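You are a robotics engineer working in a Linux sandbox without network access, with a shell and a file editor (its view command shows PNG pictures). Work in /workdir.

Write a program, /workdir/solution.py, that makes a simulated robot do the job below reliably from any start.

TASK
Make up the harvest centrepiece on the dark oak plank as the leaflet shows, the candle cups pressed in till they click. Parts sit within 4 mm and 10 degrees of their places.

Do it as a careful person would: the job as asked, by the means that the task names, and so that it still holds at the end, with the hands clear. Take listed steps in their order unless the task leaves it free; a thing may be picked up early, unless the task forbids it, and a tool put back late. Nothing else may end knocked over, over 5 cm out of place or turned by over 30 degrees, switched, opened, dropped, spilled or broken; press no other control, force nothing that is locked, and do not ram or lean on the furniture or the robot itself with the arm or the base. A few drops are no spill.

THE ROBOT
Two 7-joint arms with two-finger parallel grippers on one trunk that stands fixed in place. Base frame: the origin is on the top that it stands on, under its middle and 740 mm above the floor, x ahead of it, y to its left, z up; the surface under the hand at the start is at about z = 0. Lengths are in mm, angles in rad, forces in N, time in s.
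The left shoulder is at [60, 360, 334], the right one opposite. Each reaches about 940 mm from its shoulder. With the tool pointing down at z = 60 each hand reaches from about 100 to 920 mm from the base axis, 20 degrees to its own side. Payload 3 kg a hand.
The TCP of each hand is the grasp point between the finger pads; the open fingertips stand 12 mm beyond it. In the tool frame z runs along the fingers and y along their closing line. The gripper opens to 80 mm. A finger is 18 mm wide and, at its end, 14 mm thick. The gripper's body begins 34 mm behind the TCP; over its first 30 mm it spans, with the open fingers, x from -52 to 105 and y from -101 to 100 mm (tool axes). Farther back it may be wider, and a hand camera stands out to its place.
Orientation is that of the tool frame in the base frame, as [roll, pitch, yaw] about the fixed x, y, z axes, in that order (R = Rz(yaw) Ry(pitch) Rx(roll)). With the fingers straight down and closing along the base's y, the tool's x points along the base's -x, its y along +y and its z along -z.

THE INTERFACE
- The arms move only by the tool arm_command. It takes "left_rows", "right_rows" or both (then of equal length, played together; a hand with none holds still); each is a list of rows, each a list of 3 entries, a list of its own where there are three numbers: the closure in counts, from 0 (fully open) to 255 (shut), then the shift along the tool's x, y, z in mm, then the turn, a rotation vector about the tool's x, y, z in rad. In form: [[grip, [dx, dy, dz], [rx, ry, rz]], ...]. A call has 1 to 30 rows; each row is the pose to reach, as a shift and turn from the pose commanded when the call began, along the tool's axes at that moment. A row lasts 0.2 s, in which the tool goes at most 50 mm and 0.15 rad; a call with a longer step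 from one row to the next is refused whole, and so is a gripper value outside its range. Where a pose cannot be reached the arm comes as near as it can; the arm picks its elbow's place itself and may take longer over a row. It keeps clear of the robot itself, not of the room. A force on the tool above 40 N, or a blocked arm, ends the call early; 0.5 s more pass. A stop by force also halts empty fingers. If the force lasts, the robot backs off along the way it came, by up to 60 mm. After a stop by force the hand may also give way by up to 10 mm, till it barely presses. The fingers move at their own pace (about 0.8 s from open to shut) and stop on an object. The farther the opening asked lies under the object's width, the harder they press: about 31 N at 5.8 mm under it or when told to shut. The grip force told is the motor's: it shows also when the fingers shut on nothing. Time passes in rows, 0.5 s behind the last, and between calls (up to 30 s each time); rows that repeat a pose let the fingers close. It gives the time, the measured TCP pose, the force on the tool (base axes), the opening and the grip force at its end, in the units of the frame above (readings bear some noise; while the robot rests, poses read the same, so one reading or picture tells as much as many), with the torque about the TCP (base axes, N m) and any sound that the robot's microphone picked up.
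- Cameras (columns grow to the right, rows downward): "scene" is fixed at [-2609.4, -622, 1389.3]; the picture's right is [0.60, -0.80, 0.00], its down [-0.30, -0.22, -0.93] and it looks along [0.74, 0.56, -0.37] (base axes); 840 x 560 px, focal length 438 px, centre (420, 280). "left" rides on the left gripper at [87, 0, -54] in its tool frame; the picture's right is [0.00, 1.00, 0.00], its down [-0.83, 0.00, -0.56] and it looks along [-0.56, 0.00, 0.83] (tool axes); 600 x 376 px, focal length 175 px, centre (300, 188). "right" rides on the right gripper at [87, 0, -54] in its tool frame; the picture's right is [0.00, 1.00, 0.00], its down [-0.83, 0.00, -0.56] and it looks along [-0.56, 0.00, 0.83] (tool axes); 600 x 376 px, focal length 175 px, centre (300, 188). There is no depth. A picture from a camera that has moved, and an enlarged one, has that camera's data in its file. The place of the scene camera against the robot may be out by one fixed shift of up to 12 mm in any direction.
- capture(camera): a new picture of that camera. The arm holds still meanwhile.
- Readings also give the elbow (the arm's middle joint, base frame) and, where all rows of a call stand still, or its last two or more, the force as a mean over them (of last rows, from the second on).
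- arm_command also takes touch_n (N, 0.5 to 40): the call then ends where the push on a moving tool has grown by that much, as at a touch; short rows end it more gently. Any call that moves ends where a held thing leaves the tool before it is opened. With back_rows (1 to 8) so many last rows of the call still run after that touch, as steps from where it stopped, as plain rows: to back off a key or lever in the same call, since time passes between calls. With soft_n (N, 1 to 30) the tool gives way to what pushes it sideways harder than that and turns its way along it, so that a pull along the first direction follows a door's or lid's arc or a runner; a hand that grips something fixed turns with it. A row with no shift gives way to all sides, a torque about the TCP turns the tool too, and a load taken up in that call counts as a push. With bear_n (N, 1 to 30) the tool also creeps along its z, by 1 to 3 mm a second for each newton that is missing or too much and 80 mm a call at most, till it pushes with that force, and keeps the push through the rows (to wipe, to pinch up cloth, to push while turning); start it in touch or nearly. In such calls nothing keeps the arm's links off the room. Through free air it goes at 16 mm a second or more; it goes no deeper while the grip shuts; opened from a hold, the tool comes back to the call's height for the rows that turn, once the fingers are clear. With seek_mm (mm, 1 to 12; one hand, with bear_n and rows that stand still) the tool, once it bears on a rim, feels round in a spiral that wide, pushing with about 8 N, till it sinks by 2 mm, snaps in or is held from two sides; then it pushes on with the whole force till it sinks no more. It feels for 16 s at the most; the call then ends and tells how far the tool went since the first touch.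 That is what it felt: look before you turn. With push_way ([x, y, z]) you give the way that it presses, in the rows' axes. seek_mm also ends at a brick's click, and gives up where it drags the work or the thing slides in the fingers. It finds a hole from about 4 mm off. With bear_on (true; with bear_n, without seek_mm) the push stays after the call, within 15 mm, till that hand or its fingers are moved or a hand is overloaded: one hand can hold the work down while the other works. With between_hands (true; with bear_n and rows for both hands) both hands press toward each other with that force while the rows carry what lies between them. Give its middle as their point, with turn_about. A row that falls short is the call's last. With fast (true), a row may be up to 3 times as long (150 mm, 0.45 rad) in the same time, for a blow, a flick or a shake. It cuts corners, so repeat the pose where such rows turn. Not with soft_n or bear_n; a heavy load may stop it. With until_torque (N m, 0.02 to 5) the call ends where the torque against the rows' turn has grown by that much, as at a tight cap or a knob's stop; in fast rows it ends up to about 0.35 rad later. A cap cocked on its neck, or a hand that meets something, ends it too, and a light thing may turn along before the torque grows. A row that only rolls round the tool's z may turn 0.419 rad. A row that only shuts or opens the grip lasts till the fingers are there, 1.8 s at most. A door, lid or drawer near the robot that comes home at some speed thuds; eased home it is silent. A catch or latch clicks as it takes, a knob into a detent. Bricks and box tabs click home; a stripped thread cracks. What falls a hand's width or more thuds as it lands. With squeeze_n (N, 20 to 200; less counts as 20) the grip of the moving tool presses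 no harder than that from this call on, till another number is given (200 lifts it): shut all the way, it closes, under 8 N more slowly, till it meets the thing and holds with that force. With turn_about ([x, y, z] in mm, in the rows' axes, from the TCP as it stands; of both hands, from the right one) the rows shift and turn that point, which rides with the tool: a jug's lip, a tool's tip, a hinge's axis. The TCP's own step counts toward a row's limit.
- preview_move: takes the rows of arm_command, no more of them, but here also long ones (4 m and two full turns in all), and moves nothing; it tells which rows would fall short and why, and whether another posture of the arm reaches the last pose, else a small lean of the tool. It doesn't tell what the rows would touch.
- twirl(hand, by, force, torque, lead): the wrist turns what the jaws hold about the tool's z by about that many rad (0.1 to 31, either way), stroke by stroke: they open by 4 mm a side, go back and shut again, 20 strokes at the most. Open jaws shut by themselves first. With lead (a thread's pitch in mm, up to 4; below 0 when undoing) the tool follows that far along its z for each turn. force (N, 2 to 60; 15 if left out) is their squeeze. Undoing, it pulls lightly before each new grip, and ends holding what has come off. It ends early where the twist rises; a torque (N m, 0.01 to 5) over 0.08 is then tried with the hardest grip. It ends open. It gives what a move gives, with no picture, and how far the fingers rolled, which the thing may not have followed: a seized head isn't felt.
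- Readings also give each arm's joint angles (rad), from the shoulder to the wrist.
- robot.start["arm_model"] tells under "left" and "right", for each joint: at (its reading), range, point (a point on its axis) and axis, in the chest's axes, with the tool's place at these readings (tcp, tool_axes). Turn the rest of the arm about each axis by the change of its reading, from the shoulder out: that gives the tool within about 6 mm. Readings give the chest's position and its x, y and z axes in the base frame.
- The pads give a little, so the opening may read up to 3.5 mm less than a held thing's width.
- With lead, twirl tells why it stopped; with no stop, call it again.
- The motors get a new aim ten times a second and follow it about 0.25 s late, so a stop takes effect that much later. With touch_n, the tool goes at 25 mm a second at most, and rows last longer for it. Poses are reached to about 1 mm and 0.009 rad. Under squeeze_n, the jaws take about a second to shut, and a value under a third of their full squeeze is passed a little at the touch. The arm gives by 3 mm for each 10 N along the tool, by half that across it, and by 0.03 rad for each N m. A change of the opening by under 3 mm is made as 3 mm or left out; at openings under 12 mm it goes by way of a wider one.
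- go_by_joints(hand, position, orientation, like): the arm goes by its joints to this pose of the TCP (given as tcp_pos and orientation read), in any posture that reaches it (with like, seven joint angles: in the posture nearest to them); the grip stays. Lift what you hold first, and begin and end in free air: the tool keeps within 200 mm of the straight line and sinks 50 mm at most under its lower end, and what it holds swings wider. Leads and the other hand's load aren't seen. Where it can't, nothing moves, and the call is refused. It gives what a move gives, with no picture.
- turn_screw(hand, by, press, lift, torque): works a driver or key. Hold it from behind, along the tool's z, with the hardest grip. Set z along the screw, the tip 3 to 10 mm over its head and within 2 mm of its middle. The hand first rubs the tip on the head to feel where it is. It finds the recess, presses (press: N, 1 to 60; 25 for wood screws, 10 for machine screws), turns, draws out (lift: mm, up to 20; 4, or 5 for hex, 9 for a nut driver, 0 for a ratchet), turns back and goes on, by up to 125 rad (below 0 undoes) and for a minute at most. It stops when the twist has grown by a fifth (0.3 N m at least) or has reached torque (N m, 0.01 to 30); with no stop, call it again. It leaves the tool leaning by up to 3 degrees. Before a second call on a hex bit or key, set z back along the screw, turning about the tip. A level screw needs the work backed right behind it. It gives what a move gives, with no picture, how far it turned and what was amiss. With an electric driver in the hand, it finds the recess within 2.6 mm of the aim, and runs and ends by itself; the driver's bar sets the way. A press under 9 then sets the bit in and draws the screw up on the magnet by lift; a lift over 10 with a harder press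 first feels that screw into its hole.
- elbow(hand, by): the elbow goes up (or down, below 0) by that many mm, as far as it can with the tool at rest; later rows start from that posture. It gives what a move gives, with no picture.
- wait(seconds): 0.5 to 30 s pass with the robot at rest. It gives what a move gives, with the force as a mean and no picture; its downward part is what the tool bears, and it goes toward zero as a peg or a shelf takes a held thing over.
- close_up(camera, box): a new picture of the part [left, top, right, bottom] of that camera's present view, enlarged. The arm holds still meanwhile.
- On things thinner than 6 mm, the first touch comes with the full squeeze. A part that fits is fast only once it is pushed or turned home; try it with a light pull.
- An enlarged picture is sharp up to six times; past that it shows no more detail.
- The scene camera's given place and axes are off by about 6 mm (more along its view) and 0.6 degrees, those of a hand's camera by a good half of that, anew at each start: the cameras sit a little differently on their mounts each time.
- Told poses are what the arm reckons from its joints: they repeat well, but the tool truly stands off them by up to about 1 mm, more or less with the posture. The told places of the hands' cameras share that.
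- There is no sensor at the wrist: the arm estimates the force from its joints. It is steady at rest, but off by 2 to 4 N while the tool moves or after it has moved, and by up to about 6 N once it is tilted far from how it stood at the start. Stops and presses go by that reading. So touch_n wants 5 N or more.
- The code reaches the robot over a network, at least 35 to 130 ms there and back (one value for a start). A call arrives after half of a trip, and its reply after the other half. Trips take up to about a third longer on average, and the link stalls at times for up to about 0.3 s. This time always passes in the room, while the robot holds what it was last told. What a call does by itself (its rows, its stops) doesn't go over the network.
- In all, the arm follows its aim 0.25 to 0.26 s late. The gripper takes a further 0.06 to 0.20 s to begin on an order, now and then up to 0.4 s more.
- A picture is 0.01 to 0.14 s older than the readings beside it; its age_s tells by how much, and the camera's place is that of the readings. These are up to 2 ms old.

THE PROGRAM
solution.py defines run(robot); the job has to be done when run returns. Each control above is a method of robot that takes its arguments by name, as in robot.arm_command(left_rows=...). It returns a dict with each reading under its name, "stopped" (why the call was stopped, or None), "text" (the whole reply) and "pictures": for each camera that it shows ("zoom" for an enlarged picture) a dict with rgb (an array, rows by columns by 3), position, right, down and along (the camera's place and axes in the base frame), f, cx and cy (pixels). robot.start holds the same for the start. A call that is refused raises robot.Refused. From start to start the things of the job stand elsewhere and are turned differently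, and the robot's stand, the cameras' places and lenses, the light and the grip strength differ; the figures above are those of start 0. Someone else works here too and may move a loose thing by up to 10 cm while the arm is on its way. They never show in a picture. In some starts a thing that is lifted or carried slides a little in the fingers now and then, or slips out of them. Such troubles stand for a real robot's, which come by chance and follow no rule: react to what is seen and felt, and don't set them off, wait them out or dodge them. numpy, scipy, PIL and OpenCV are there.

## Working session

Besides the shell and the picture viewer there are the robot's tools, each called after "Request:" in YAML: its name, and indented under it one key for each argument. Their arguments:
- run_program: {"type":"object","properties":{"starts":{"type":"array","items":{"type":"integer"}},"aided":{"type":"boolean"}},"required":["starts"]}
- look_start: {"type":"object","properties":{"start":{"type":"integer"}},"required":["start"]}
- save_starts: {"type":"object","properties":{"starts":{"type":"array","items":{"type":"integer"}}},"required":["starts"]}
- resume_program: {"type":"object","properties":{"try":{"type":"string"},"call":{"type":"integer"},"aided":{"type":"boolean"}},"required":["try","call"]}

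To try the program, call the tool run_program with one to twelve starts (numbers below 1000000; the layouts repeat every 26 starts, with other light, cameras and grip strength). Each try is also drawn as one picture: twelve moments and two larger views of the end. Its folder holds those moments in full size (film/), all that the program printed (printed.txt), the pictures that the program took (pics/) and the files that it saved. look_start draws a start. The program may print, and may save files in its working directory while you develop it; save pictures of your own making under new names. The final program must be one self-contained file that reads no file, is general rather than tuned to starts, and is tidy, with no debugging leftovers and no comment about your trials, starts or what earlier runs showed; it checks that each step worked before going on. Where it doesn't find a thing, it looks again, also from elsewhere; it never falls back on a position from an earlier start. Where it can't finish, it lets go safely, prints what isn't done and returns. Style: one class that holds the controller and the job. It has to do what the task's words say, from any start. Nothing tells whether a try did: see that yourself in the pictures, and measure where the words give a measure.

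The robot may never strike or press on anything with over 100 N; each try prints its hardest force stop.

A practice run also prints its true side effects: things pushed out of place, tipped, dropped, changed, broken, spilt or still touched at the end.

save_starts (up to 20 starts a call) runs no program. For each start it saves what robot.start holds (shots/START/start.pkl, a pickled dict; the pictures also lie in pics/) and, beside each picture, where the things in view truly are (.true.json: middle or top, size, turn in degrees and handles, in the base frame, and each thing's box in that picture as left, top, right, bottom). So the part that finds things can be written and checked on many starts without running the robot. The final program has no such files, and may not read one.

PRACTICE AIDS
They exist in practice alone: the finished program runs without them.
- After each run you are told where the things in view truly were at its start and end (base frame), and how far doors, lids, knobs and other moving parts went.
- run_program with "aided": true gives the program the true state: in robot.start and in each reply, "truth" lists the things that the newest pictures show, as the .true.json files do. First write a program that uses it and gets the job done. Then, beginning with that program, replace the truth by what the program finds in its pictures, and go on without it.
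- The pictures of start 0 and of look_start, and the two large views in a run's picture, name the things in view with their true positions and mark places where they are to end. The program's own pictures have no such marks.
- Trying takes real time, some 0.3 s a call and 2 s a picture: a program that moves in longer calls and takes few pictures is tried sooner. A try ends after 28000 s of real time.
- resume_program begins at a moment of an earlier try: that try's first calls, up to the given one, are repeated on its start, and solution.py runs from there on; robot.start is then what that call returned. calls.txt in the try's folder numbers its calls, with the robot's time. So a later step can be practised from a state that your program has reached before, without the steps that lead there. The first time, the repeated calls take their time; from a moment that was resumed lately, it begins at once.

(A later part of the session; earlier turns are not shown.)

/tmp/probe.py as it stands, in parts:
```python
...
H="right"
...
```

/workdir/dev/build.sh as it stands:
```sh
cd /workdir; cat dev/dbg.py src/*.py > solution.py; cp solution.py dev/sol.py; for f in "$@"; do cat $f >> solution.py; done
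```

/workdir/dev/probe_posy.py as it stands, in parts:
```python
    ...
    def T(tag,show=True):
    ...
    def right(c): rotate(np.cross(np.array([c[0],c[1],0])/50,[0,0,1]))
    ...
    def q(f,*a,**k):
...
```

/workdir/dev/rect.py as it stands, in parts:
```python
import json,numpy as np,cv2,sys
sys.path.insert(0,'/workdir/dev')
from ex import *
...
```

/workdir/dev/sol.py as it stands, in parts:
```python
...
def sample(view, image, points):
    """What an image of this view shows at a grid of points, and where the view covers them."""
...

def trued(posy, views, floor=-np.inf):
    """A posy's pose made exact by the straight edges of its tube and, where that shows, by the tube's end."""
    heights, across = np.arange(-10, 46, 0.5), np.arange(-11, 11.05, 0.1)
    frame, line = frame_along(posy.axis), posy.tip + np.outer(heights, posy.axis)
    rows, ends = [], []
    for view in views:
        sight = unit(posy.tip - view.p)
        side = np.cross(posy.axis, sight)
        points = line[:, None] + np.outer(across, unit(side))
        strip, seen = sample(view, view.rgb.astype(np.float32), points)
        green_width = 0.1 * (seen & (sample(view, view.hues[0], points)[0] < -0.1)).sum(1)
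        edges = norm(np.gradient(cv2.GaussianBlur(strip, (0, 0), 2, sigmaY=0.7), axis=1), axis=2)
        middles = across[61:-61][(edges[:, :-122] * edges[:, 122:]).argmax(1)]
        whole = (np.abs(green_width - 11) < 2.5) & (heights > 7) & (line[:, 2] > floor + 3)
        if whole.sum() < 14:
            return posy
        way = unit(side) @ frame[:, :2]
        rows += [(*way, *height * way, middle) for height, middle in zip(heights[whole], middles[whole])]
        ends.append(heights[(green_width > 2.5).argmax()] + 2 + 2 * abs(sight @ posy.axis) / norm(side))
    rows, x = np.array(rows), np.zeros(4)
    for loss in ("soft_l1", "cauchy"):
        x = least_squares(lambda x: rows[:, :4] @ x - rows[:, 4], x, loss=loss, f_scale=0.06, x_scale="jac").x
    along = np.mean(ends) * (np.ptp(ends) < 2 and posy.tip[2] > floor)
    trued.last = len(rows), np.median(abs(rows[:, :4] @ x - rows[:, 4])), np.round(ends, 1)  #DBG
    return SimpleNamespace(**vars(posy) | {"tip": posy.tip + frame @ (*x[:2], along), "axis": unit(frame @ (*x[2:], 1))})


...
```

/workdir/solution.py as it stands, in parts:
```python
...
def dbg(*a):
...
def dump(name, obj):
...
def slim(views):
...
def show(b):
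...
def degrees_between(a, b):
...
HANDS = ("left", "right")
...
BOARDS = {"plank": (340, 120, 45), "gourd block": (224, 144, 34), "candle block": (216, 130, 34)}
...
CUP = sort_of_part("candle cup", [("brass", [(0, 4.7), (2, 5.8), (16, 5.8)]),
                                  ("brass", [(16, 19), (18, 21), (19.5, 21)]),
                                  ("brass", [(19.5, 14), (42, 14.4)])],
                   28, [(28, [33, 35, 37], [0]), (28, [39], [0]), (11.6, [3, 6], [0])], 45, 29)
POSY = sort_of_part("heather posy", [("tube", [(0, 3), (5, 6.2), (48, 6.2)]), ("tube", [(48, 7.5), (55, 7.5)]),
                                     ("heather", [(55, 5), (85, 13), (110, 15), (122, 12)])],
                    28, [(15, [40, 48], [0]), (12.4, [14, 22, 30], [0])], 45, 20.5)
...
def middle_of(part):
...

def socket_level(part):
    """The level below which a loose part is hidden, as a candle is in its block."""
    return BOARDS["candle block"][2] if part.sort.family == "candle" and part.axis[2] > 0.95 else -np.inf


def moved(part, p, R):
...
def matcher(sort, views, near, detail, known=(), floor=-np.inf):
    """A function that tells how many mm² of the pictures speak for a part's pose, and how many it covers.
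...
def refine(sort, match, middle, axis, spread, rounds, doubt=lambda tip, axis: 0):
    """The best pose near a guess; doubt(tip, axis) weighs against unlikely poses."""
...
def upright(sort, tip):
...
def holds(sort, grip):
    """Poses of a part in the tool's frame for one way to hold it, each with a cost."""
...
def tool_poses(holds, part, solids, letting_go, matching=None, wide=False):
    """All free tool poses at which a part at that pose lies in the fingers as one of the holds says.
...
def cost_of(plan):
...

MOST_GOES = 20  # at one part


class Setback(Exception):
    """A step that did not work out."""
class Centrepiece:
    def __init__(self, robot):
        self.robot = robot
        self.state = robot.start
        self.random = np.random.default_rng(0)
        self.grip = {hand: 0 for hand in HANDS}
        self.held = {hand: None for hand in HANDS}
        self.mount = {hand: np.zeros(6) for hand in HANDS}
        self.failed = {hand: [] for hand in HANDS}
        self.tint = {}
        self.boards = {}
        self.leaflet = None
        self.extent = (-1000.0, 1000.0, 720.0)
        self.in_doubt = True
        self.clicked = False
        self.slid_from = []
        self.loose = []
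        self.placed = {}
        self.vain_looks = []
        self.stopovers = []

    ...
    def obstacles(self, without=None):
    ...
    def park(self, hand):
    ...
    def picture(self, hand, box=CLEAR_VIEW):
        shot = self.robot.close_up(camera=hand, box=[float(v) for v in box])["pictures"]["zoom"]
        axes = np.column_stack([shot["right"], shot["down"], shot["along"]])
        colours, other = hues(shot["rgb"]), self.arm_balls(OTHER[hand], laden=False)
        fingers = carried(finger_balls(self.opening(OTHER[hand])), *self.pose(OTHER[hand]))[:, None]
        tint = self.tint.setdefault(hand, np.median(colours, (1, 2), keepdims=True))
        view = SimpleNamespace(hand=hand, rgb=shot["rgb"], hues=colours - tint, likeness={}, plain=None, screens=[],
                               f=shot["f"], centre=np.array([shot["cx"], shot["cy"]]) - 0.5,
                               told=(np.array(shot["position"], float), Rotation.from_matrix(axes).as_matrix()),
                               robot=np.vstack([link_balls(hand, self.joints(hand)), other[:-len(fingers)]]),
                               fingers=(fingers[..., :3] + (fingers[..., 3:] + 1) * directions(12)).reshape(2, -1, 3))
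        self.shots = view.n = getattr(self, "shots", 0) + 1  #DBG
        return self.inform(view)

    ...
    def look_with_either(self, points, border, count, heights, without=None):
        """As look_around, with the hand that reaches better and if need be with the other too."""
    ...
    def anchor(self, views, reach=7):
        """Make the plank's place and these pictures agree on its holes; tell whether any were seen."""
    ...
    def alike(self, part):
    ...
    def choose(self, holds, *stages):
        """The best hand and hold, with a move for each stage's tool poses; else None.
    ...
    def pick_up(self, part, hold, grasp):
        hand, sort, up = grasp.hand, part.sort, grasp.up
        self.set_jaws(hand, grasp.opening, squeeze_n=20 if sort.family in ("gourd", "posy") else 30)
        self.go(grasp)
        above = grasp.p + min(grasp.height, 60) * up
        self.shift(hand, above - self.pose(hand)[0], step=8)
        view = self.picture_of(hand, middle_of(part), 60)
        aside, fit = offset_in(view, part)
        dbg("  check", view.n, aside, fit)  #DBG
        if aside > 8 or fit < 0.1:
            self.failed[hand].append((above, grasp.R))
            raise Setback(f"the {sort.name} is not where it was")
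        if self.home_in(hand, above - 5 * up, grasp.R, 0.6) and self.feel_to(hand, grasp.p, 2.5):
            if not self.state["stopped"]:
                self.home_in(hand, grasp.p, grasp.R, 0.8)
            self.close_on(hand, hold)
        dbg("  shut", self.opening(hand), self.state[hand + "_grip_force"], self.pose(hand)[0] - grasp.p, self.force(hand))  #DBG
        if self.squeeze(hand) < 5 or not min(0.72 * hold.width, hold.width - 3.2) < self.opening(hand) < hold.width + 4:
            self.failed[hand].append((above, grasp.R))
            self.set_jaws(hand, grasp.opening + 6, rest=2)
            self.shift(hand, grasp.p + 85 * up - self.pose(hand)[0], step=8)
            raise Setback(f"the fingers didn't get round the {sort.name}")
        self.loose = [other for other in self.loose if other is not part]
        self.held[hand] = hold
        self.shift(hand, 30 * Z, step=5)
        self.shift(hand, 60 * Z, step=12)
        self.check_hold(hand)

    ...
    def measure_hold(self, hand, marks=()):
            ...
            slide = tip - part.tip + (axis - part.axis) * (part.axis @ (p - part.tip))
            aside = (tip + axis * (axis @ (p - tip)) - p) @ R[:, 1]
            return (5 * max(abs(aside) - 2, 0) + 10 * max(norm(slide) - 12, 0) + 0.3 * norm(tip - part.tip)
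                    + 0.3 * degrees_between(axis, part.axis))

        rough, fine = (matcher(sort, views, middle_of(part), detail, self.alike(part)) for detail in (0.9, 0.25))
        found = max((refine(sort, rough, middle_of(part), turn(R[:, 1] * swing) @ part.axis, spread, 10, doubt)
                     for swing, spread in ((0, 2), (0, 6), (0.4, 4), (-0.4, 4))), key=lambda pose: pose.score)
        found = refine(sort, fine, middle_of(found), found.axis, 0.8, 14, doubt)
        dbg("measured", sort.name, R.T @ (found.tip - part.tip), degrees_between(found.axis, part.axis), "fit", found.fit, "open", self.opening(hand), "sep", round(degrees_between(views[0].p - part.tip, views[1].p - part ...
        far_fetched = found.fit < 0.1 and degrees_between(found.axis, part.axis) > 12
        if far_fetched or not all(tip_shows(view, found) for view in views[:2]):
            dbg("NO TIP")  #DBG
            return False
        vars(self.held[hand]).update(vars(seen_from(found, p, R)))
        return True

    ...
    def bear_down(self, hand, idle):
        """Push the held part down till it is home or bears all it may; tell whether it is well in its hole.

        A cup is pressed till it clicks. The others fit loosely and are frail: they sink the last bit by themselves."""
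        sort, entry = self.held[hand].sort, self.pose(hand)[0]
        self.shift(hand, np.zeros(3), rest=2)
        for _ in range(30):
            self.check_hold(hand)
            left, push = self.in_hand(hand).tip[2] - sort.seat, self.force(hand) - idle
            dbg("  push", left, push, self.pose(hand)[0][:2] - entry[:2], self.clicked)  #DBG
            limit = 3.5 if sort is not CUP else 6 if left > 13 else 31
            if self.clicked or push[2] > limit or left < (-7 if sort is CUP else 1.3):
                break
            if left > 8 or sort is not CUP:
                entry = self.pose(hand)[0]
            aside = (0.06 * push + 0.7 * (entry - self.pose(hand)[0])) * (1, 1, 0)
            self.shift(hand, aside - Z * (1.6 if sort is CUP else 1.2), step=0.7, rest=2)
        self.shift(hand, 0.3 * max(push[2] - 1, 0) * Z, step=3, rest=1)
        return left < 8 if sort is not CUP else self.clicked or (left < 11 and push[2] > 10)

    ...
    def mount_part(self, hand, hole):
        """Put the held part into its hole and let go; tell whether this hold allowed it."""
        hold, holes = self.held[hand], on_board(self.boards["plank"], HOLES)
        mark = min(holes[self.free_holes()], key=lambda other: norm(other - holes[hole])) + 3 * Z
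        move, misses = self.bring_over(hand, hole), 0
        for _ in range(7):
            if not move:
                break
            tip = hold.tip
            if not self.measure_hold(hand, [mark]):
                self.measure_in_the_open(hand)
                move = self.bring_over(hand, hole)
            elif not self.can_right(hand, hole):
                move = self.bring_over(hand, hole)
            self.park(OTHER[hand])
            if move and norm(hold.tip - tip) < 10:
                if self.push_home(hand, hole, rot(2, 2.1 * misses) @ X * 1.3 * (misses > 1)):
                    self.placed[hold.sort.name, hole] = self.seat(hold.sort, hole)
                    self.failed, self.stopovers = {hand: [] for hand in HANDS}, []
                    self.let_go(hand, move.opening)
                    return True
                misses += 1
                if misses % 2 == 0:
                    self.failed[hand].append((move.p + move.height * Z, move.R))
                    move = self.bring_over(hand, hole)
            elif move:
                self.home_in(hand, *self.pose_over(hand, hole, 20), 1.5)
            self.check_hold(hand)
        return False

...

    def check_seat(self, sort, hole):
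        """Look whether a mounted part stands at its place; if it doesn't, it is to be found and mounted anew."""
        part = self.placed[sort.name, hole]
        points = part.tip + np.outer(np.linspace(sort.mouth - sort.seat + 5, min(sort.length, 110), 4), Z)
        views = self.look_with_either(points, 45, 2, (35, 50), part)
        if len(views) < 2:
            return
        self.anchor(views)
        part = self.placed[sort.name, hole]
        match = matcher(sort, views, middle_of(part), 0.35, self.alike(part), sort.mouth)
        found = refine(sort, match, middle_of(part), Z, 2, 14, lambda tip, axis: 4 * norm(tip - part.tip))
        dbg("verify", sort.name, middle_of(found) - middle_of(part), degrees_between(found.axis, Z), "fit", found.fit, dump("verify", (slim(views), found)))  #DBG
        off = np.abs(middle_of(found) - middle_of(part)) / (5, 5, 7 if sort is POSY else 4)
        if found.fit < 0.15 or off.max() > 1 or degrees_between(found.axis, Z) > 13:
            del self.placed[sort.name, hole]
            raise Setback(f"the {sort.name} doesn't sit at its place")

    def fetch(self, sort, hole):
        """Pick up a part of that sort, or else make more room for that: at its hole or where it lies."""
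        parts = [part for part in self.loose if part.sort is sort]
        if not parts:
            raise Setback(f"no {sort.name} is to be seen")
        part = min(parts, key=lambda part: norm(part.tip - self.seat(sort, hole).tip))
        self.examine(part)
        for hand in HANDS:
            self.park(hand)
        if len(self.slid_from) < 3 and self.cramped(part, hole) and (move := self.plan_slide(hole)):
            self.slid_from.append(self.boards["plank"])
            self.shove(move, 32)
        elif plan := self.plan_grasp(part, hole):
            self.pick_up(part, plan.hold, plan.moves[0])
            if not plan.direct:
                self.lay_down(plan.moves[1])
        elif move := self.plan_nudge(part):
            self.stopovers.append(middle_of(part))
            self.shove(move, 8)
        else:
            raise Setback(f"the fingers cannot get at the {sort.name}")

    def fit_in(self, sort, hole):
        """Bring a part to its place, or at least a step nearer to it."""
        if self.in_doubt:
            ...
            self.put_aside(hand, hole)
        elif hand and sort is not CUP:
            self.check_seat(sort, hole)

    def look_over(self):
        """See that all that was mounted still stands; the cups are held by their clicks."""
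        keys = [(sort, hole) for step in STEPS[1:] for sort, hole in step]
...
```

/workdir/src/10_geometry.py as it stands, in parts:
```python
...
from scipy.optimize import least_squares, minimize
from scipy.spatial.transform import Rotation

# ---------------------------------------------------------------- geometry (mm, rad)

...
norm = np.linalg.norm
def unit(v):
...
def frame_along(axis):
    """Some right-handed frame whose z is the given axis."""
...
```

```bash
cd /workdir && head -20 src/10_geometry.py && cat > /tmp/e3.py <<'EOF'
import sys; sys.path.insert(0,'/workdir/dev'); from ed import *
fn('''def trued(posy, views, floor=-np.inf):
    """A posy's pose made exact by the straight edges of its tube and, where that shows, by the tube's end."""
    heights, across = np.arange(-10, 46, 0.5), np.arange(-11, 11.05, 0.1)
    frame, line = frame_along(posy.axis), posy.tip + np.outer(heights, posy.axis)
    sides, lines, ends = [], [], []
    for view in views:
        sight = unit(posy.tip - view.p)
        side = np.cross(posy.axis, sight)
        points = line[:, None] + np.outer(across, unit(side))
        (strip, seen), (a, b, _) = sample(view, view.rgb.astype(np.float32), points), view.hues
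        green_width = 0.1 * (seen & (sample(view, np.maximum(a, a - b), points)[0] < -0.07)).sum(1)
        edges = norm(np.gradient(cv2.GaussianBlur(strip, (0, 0), 2, sigmaY=0.7), axis=1), axis=2)
        whole = (np.abs(green_width - 11.2) < 2) & (heights > 7) & (line[:, 2] > floor + 3)
        if whole.sum() < 24:
            return posy
        middles = across[61:-61][(edges[whole, :-122] * edges[whole, 122:]).argmax(1)]
        sides.append(unit(side) @ frame[:, :2])
        lines.append(siegelslopes(middles, heights[whole])[:2])
        ends.append(heights[(green_width > 2.5).argmax()] + 2 + 2 * abs(sight @ posy.axis) / norm(side))
    lean, aside = np.linalg.lstsq(np.array(sides), np.array(lines), rcond=0.15)[0]
    along = np.mean(ends) * (np.ptp(ends) < 2 and posy.tip[2] > floor)
    trued.last = whole.sum(), 0, np.round(ends, 1)  #DBG
    return SimpleNamespace(**vars(posy) | {"tip": posy.tip + frame @ (*aside, along), "axis": unit(frame @ (*lean, 1))})
''')
sub('from scipy.spatial.transform import Rotation\n','from scipy.spatial.transform import Rotation\nfrom scipy.stats import siegelslopes\n',1)
EOF
python3 /tmp/e3.py; sh dev/build.sh; cd dev; python3 t_tube2.py 051 | awk '/meas/ || /_8[3-9]/'
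```

```text
import itertools
from collections import Counter
from types import SimpleNamespace

import cv2
import numpy as np
from scipy.optimize import least_squares, minimize
from scipy.spatial.transform import Rotation

# ---------------------------------------------------------------- geometry (mm, rad)

X, Y, Z = np.eye(3)
DOWN = np.diag([-1.0, 1.0, -1.0])
norm = np.linalg.norm


def unit(v):
    return v / norm(v, axis=-1, keepdims=True)


051_66 meas 11 [364. 171.] n 75 0.00 [-0.4 -4.6] [  0.5 -16.7] [ 0.4 -0. ]
051_66 meas 14 [385.  43.] n 63 0.00 [ 0.6 -3.7] [  0.8 -11.7] [0.9 1. ]
051_72 meas 13 [184. 226.] n 66 0.00 [-4.3 14.4] [-3.9 12.5] [0.3 0.5]
051_72 meas 16 [329.  38.] n 67 0.00 [-1.3  8.9] [-1.5 17.4] [0.4 0.1]
051_75 meas 12 [ 259. -275.] n 54 0.00 [-0.8 23.9] [53.1  8.2] [8.4 7.5]
051_75 meas 13 [ 259. -265.] n 77 0.00 [ -1.2 -22.7] [-53.4  -4.4] [1.5 1.6]
051_75 meas 16 [ 225. -147.] n 43 0.00 [ 0.  54.3] [ 0.  54.3] [2.9 3.4]
051_76 meas 12 [359. 193.] n 33 0.00 [ 0.2 31.9] [ 0.2 31.9] [0.4 0.5]
051_76 meas 16 [361.  62.] n 66 0.00 [ 1.1 22.9] [ 1.1 22.9] [-1.6 -1.6]
051_77 meas 10 [355. -58.] n 65 0.00 [ -0.  -27.4] [ -0.  -27.4] [-0.1  0.4]
051_77 meas 13 [226. -76.] n 77 0.00 [-0.1  4.8] [-0.1  5.8] [-1.1 -1. ]
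051_79 meas 9 [360. -42.] n 72 0.00 [1.1 7.2] [ 1.2 11. ] [-1.  -1.6]
051_79 meas 13 [ 254. -112.] n 64 0.00 [-0.6 16.9] [ 1.9 -3.8] [-1.1 -0.6]
051_80 meas 12 [322. 291.] n 45 0.00 [-1.4 34.2] [-1.4 34.2] [0.4 0.4]
051_80 meas 16 [324. 160.] n 72 0.00 [11.3 -1.9] [ 6.7 -7.7] [0.6 1. ]
051_80 meas 17 [325. 161.] n 72 0.00 [-5.9 27.1] [-5.9 27.1] [0.4 1. ]
051_82 meas 9 [376. 221.] n 58 0.00 [-2.4 27.8] [-2.4 27.8] [0.2 1. ]
051_82 meas 12 [285. 127.] n 35 0.00 [ 0.3 46.1] [ 0.3 46.1] [-1.1  0.5]
051_83 meas 9 [595. -52.] n 0 0.00 [ 4.2 -0.7] [ 4.2 -0.7] 0
051_83 veri 10 [359. 171.] n 35 0.00 [-2.  12.1] [-2.  12.1] 
051_83 meas 12 [251. 102.] n 0 0.00 [-3.1 -1.4] [-3.1 -1.4] 0
051_83 veri 13 [251. 102.] n 34 0.00 [ 1.7 -4.4] [  2.4 -37.8] 
051_83 veri 37 [359. 171.] n 34 0.00 [-0.1 32.2] [-0.1 32.2] 
051_83 veri 38 [250. 102.] n 34 0.00 [  2.4 -28.8] [  2.4 -28.8] 
051_85 meas 9 [288.  17.] n 71 0.00 [-0.3  9.6] [ 0. 10.] [ 0.3 -0.1]
051_85 veri 10 [287.  15.] n 36 0.00 [-0.7 50.2] [-0.7 50.2] 
051_85 meas 12 [ 286. -114.] n 41 0.00 [ 1.9 15.4] [ 1.7 28.6] [0.8 0.8]
051_85 veri 13 [ 287. -116.] n 35 0.00 [-0.8 47.8] [-0.8 47.8] 
051_85 veri 37 [287.  14.] n 34 0.00 [ 0.  27.9] [ 0.  27.9] 
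051_85 veri 38 [ 287. -116.] n 36 0.00 [-1.1 51.9] [-1.1 51.9] 
051_88 meas 11 [ 179. -122.] n 45 0.00 [-1.3 45.8] [-1.3 45.8] [1.9 2. ]
051_88 veri 12 [ 177. -124.] n 35 0.00 [-2.5 36.6] [-2.5 36.6] 
051_88 meas 15 [299. -80.] n 77 0.00 [-0.6 -1.1] [-0.3 -6.7] [ 0.4 -0.6]
051_88 veri 16 [300. -81.] n 34 0.00 [  6.7 -17.8] [  6.7 -17.8] 
051_88 veri 42 [170. -81.] n 32 0.00 [-2.5 43.8] [-2.5 43.8] 
051_88 veri 43 [297. -53.] n 34 0.00 [7.  6.2] [7.  6.2] 
051_89 meas 11 [285. 229.] n 77 0.00 [-0.4 32.7] [-0.4 32.7] [-0.4  0.4]
051_89 veri 12 [285. 229.] n 34 0.00 [-0.9 32.4] [-0.9 32.4] 
051_89 meas 14 [303.  96.] n 76 0.00 [ 0.4 38. ] [ 0.4 38. ] [-1.2 -0.6]
051_89 veri 15 [302. 100.] n 34 0.00 [-0.1 46.1] [-0.1 46.1] 
051_89 veri 49 [332. 229.] n 36 0.00 [-1.5 51.4] [-1.5 51.4] 
```

```bash
cd /workdir && sed -i 's/np.array(lines), rcond=0.15)\[0\]$/np.array(lines), rcond=0.15)[0].T/' src/32_parts.py; sh dev/build.sh; cd dev; python3 t_tube2.py 051 | awk '/meas/ || /_8[3-5]/' | cut -d' ' -f1-3,6-
```

```text
051_66 meas 11 n 75 0.00 [-0.4  0. ] [-0.4  0. ] [ 0.4 -0. ]
051_66 meas 14 43.] n 63 0.00 [ 0.6 -0.3] [ 0.6 -0.3] [0.9 1. ]
051_72 meas 13 n 66 0.00 [-4.5  3. ] [-4.5  3. ] [0.3 0.5]
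051_72 meas 16 38.] n 67 0.00 [-1.3  0.3] [-1.5  0.1] [0.4 0.1]
051_75 meas 12 -275.] n 54 0.00 [-0.8  1.7] [-0.8  1.7] [8.4 7.5]
051_75 meas 13 -265.] n 77 0.00 [-1.2 -8.3] [-1.2 -8.3] [1.5 1.6]
051_75 meas 16 -147.] n 43 0.00 [0.1 0.6] [0.1 0.6] [2.9 3.4]
051_76 meas 12 n 33 0.00 [ 0.3 -2.3] [ 0.3 -2.3] [0.4 0.5]
051_76 meas 16 62.] n 66 0.00 [1.2 0.4] [1.5 0.2] [-1.6 -1.6]
051_77 meas 10 n 65 0.00 [-0.  -1.9] [-0.  -1.9] [-0.1  0.4]
051_77 meas 13 n 77 0.00 [-0.1  0.7] [-0.1  0.7] [-1.1 -1. ]
051_79 meas 9 n 72 0.00 [1.1 1.6] [1.1 1.6] [-1.  -1.6]
051_79 meas 13 -112.] n 64 0.00 [-0.6 -1. ] [ 0.  -1.6] [-1.1 -0.6]
051_80 meas 12 n 45 0.00 [-1.7 -2.2] [-1.7 -2.2] [0.4 0.4]
051_80 meas 16 n 72 0.00 [11.5  7.6] [11.5  7.6] [0.6 1. ]
051_80 meas 17 n 72 0.00 [ -7.6 -11.9] [ -7.6 -11.9] [0.4 1. ]
051_82 meas 9 n 58 0.00 [-2.7  1.6] [-2.7  1.6] [0.2 1. ]
051_82 meas 12 n 35 0.00 [ 0.6 -1.4] [ 0.6 -1.4] [-1.1  0.5]
051_83 meas 9 n 0 0.00 [ 4.2 -0.7] [ 4.2 -0.7] 0
051_83 veri 10 n 35 0.00 [-2.1 -0.9] [-2.  -0.5] 
051_83 meas 12 n 0 0.00 [-3.1 -1.4] [-3.1 -1.4] 0
051_83 veri 13 n 34 0.00 [1.7 1.9] [1.7 1.9] 
051_83 veri 37 n 34 0.00 [-0.2 -0.1] [-0.2 -0.1] 
051_83 veri 38 n 34 0.00 [2.8 2.2] [2.8 2.2] 
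051_85 meas 9 17.] n 71 0.00 [-0.3 -0.4] [-0.3 -0.4] [ 0.3 -0.1]
051_85 veri 10 15.] n 36 0.00 [-1.3  5.8] [-1.3  5.8] 
051_85 meas 12 -114.] n 41 0.00 [2.  0.3] [2.  0.3] [0.8 0.8]
051_85 veri 13 -116.] n 35 0.00 [-1.3  5.2] [-1.3  5.2] 
051_85 veri 37 14.] n 34 0.00 [0.  5.4] [0.  5.4] 
051_85 veri 38 -116.] n 36 0.00 [-2.   5.7] [-2.   5.7] 
051_88 meas 11 -122.] n 45 0.00 [-2.1 -1.1] [-2.  -1.2] [1.9 2. ]
051_88 meas 15 n 77 0.00 [-0.6  0.3] [-0.6  0.3] [ 0.4 -0.6]
051_89 meas 11 n 77 0.00 [-0.4  0.5] [-0.4  0.5] [-0.4  0.4]
051_89 meas 14 96.] n 76 0.00 [0.5 5. ] [0.2 4.9] [-1.2 -0.6]
```

```bash
cd /workdir && cat dev/probe.py dev/probe_posy.py > solution.py && cat >> solution.py <<'EOF'
    rng=np.random.default_rng(1)
    def pose(): return np.array(p.s[H+"_tcp_pos"]),Rotation.from_euler("xyz",p.s[H+"_orientation"]).as_matrix()
    p0,R0=pose(); p0=p0+2*R0[:,2]-(0,0,3)
    def home():
        for _ in range(2):
            at,R=pose(); spin=Rotation.from_matrix(R0@R.T).as_rotvec()
            p.s=robot.arm_command(right_rows=[[p.g,(R.T@(p0-at)*k).tolist(),(R.T@spin*k).tolist()] for k in (.25,.5,.75,1,1)])
    def tilt():
        r=robot.capture(camera="right"); t=r.get("truth"); t=t["things"] if isinstance(t,dict) else t
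        return [(x["tilt"],np.array(x["centre"])-(*hole,0)) for x in t if "posy" in x["name"] and x["centre"][2]>40][0]
    for trial in range(24):
        drop=(1.6,0.5,-0.7)[trial%3]; print("\n",drop,end=" ")
        for k in range(7):
            t,c=tilt()
            if t==0: break
            right(c*(1 if k==0 else .6)+(k>1)*rng.normal(size=3)*.3)
        t,c=tilt()
        if c[2]<82: print("lost"); break
        q(p.shift,(0,0,81-c[2]+drop),step=.7,rest=2); T("d"); print(np.round(p.s["right_ft_force"]),end=" ")
        q(p.jaws,27)
        q(p.shift,(0,0,0),rest=10); T("")
        home(); q(p.jaws,0); q(p.shift,(0,0,0),rest=3); q(p.shift,(0,0,3),step=1,rest=1)
    q(p.jaws,27)
EOF
```

```text
(no output)
```

Request:
resume_program:
  try: "051_start88"
  call: 335
  aided: true

```text
start 88: the program ran to its end; ended at 1193 s after 499 calls; force stops 0; side effects: none; picture: runs/056_start88/film.png
truly, at the start (base frame, mm): oak plank middle [248.0, -129.0, 23.0], turned 19.0 degrees; short candle middle [229.0, 124.0, 63.0], turned -108.0 degrees; tall candle middle [252.0, 195.0, 83.0], turned -108.0 degrees; short candle middle [206.0, 52.0, 63.0], turned -108.0 degrees; white gourd middle [281.0, -628.0, 23.0], turned 55.0 degrees; orange gourd middle [224.0, -365.0, 28.0], turned -83.0 degrees; green gourd middle [640.0, -520.0, 28.0], turned -134.0 degrees; striped gourd middle [434.0, -330.0, 31.0], turned 117.0 degrees; heather posy middle [391.0, -633.0, 14.0], turned 148.0 degrees; heather posy middle [576.0, -406.0, 14.0], turned -57.0 degrees; candle cup middle [320.0, 392.0, 21.0], turned -177.0 degrees; candle cup middle [359.0, 50.0, 21.0], turned 105.0 degrees; candle cup middle [84.0, 74.0, 21.0], turned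 89.0 degrees; centrepiece leaflet middle [585.0, 14.0, 133.0], turned -78.0 degrees; gourd block middle [325.0, -435.0, 17.0], turned -90.0 degrees
truly, at the end (base frame, mm): oak plank middle [248.0, -129.0, 23.0], turned 19.0 degrees; short candle middle [229.0, 124.0, 63.0], turned -108.0 degrees; tall candle middle [252.0, 195.0, 83.0], turned -108.0 degrees; short candle middle [206.0, 52.0, 63.0], turned -108.0 degrees; white gourd middle [281.0, -628.0, 23.0], turned 55.0 degrees; orange gourd middle [224.0, -365.0, 28.0], turned -83.0 degrees; green gourd middle [640.0, -520.0, 28.0], turned -134.0 degrees; striped gourd middle [434.0, -330.0, 31.0], turned 117.0 degrees; heather posy middle [391.0, -633.0, 14.0], turned 148.0 degrees; heather posy middle [175.0, -130.0, 81.0], turned -56.0 degrees; candle cup middle [361.0, -60.0, 54.0], turned -143.0 degrees; candle cup middle [376.0, 55.0, 18.0], turned 103.0 degrees; candle cup middle [116.0, -146.0, 51.0], turned 114.0 degrees; candle block middle [196.0, 134.0, 17.0], turned -108.0 degrees; gourd block middle [325.0, -435.0, 17.0], turned -90.0 degrees; centrepiece leaflet middle [585.0, 14.0, 133.0], turned -78.0 degrees
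[[-0.38 -0.83 -0.42]
 [-0.55  0.56 -0.62]
 [ 0.74 -0.   -0.67]]

 1.6 d [-0.2 -0.5 83. ] 0 | [-1. -1. -0.]  [ 1.8  0.5 81. ] 2 | 
 0.5 d [-0.2 -0.5 82. ] 0 | [-1. -1. -2.]  [-0.2 -0.5 81. ] 0 | 
 -0.7 d [-0.2 -0.5 81. ] 0 | [ 0.  1. -2.]  [-0.2  0.5 81. ] 0 | 
 1.6 d [-0.2 -0.5 83. ] 1 | [-1. -0. -2.]  [-1.2 -4.5 81. ] 6 | 
 0.5 d [-0.2  0.5 81. ] 0 | [-0.  0. -1.]  [-0.2  0.5 81. ] 1 | 
 -0.7 d [-0.2  0.5 81. ] 0 | [ 0. -0.  2.]  [-0.2  1.5 81. ] 0 | 
 1.6 d [-0.2  0.5 83. ] 1 | [-0. -0. -3.]  [ 0.8  0.5 81. ] 0 | 
 0.5 d [ 0.8  0.5 82. ] 1 | [-1.  0. -2.]  [-3.2  0.5 81. ] 3 | 
 -0.7 d [-0.2  0.5 81. ] 0 | [0. 0. 0.]  [-0.2  1.5 81. ] 1 | 
 1.6 d [-0.2  0.5 83. ] 1 | [-0. -1. -2.]  [ 0.8  1.5 81. ] 1 | 
 0.5 d [-0.2 -0.5 82. ] 2 | [1. 1. 0.]  [-1.2  0.5 81. ] 1 | 
 -0.7 d [-0.2 -0.5 81. ] 1 | [ 0. -2.  2.]  [-0.2  0.5 81. ] 1 | 
 1.6 d [-0.2 -0.5 83. ] 0 | [-0. -1.  1.]  [-0.2 -2.5 81. ] 4 | 
 0.5 d [-0.2 -0.5 83. ] 0 | [-0. -1. -1.]  [-3.2 -2.5 81. ] 5 | 
 -0.7 d [-0.2  0.5 81. ] 0 | [-2.  1.  2.]  [ 2.8  0.5 81. ] 3 | 
 1.6 d [-0.2  0.5 83. ] 1 | [-1. -0. -2.]  [-1.2  0.5 81. ] 0 | 
 0.5 d [-0.2  0.5 82. ] 0 | [-1. -2. -1.]  [-0.2  0.5 81. ] 0 | 
 -0.7 d [-0.2 -0.5 81. ] 0 | [-1. -0. -2.]  [-0.2 -0.5 81. ] 0 | 
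 1.6 d [ 0.8 -0.5 83. ] 1 | [-1. -1. -0.]  [-0.2 -0.5 81. ] 1 | 
 0.5 d [ 0.8  1.5 82. ] 0 | [-1. -1. -0.]  [-4.2  1.5 81. ] 5 | 
 -0.7 d [-1.2  0.5 81. ] 1 | [-1.  1.  2.]  [ 0.8  1.5 81. ] 1 | 
 1.6 d [-0.2  0.5 83. ] 1 | [-0. -0. -2.]  [-2.2 -4.5 81. ] 7 | 
 0.5 d [-0.2  0.5 81. ] 1 | [-1.  0. -0.]  [ 0.8  1.5 81. ] 0 | 
 -0.7 d [-0.2 -0.5 81. ] 1 | [ 1. -1. -0.]  [ 1.8  3.5 81. ] 3 |
```

```bash
cd /workdir && cat > /tmp/e4.py <<'EOF'
import sys; sys.path.insert(0,'/workdir/dev'); from ed import *
fn('''def socket_level(part):
    """The level below which a part is hidden: a candle stands in its block, a posy only in the plank."""
    levels = {"candle": BOARDS["candle block"][2], "posy": BOARDS["plank"][2]}
    return levels.get(part.sort.family, -np.inf) if part.axis[2] > 0.95 else -np.inf
''')
sub('''        found = refine(sort, fine, middle_of(found), found.axis, 0.8, 14, doubt)
''','''        found = refine(sort, fine, middle_of(found), found.axis, 0.8, 14, doubt)
        if sort is POSY:
            found = trued(found, views)
''',1)
sub('''        A cup is pressed till it clicks. The others fit loosely and are frail: they sink the last bit by themselves."""
        sort, entry = self.held[hand].sort, self.pose(hand)[0]
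''','''        A cup is pressed till it clicks, and a posy set on the hole's bottom so that it stays upright.
        Candles and gourds sink the last bit by themselves."""
        sort, entry = self.held[hand].sort, self.pose(hand)[0]
''',1)
sub('''left < (-7 if sort is CUP else 1.3):''','''left < {"cup": -7, "posy": 0.3}.get(sort.family, 1.3):''',1)
sub('''        self.loose = [other for other in self.loose if other is not part]
''','''        self.loose = [other for other in self.loose if other is not part]
        self.placed = {key: other for key, other in self.placed.items() if other is not part}
''',1)
fn('''    def check_seat(self, sort, hole):
        """Look whether a mounted part stands at its place; if it doesn't, it is to be found and mounted anew.

        Gives the part as it was seen, or None if no camera got a look."""
        part = self.placed[sort.name, hole]
        points = part.tip + np.outer(np.linspace(sort.mouth - sort.seat + 5, min(sort.length, 110), 4), Z)
        views = self.look_with_either(points, 45, 2, (35, 50), part)
        if len(views) < 2:
            return None
        self.anchor(views)
        seat, others = self.seat(sort, hole), self.alike(self.placed[sort.name, hole])
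        match = matcher(sort, views, middle_of(seat), 0.35, others, sort.mouth)
        found = refine(sort, match, middle_of(seat), Z, 2, 14, lambda tip, axis: 4 * norm(tip - seat.tip))
        if sort is POSY:
            found = trued(found, views, sort.mouth)
        dbg("verify", sort.name, middle_of(found) - middle_of(seat), degrees_between(found.axis, Z), "fit", found.fit, dump("verify", (slim(views), found)))  #DBG
        off = np.abs(middle_of(found) - middle_of(seat)) / (5, 5, 7 if sort is POSY else 4)
        if found.fit < 0.15 or off.max() > 1 or degrees_between(found.axis, Z) > 13:
            del self.placed[sort.name, hole]
            raise Setback(f"the {sort.name} doesn't sit at its place")
        return found

    def draw_if_leaning(self, seen, hole):
        """Take out a posy that has toppled against the rim of its wide hole, so that it is set in anew."""
        posy, seat = self.placed[POSY.name, hole], self.seat(POSY, hole)
        posy.tip, posy.axis = seen.tip + (POSY.seat - seen.tip[2]) * seen.axis, seen.axis
        aside = norm((posy.tip + POSY.length / 2 * posy.axis - seat.tip)[:2])
        dbg("lean", aside, self.settings[hole])  #DBG
        if aside > 2.8 and self.settings[hole] < MOST_SETTINGS:
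            for hand in HANDS:
                self.park(hand)
            proper, solids = holds(POSY, POSY.grips[0]), self.obstacles(posy)
            taking = tool_poses(proper, posy, solids, False)
            plan = self.choose(proper, taking, tool_poses(proper, seat, solids, True, taking))
            dbg("draw", show(plan))  #DBG
            if cost_of(plan) < 13:
                self.pick_up(posy, plan.hold, plan.moves[0])
''')
sub('''        elif hand and sort is not CUP:
            self.check_seat(sort, hole)
''','''        elif hand and sort is not CUP:
            seen = self.check_seat(sort, hole)
            if seen and sort is POSY:
                self.draw_if_leaning(seen, hole)
''',1)
sub('''                    self.placed[hold.sort.name, hole] = self.seat(hold.sort, hole)
''','''                    self.placed[hold.sort.name, hole] = self.seat(hold.sort, hole)
                    self.settings[hole] += 1
''',1)
sub('''        self.placed = {}
''','''        self.placed = {}
        self.settings = Counter()
''',1)
sub('''MOST_GOES = 20  # at one part
''','''MOST_GOES = 20  # at one part
MOST_SETTINGS = 5  # of a posy that leans
''',1)
sub('''        self.shots = view.n = getattr(self, "shots", 0) + 1  #DBG
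''','''        self.shots = view.n = getattr(self, "shots", 0) + 1  #DBG
''',1)
EOF
python3 /tmp/e4.py; sh dev/build.sh; python3 -c "import ast;ast.parse(open('solution.py').read())"; grep -n "def draw_if\|def check_seat" solution.py
```

```text
1832:    def check_seat(self, sort, hole):
1854:    def draw_if_leaning(self, seen, hole):
```

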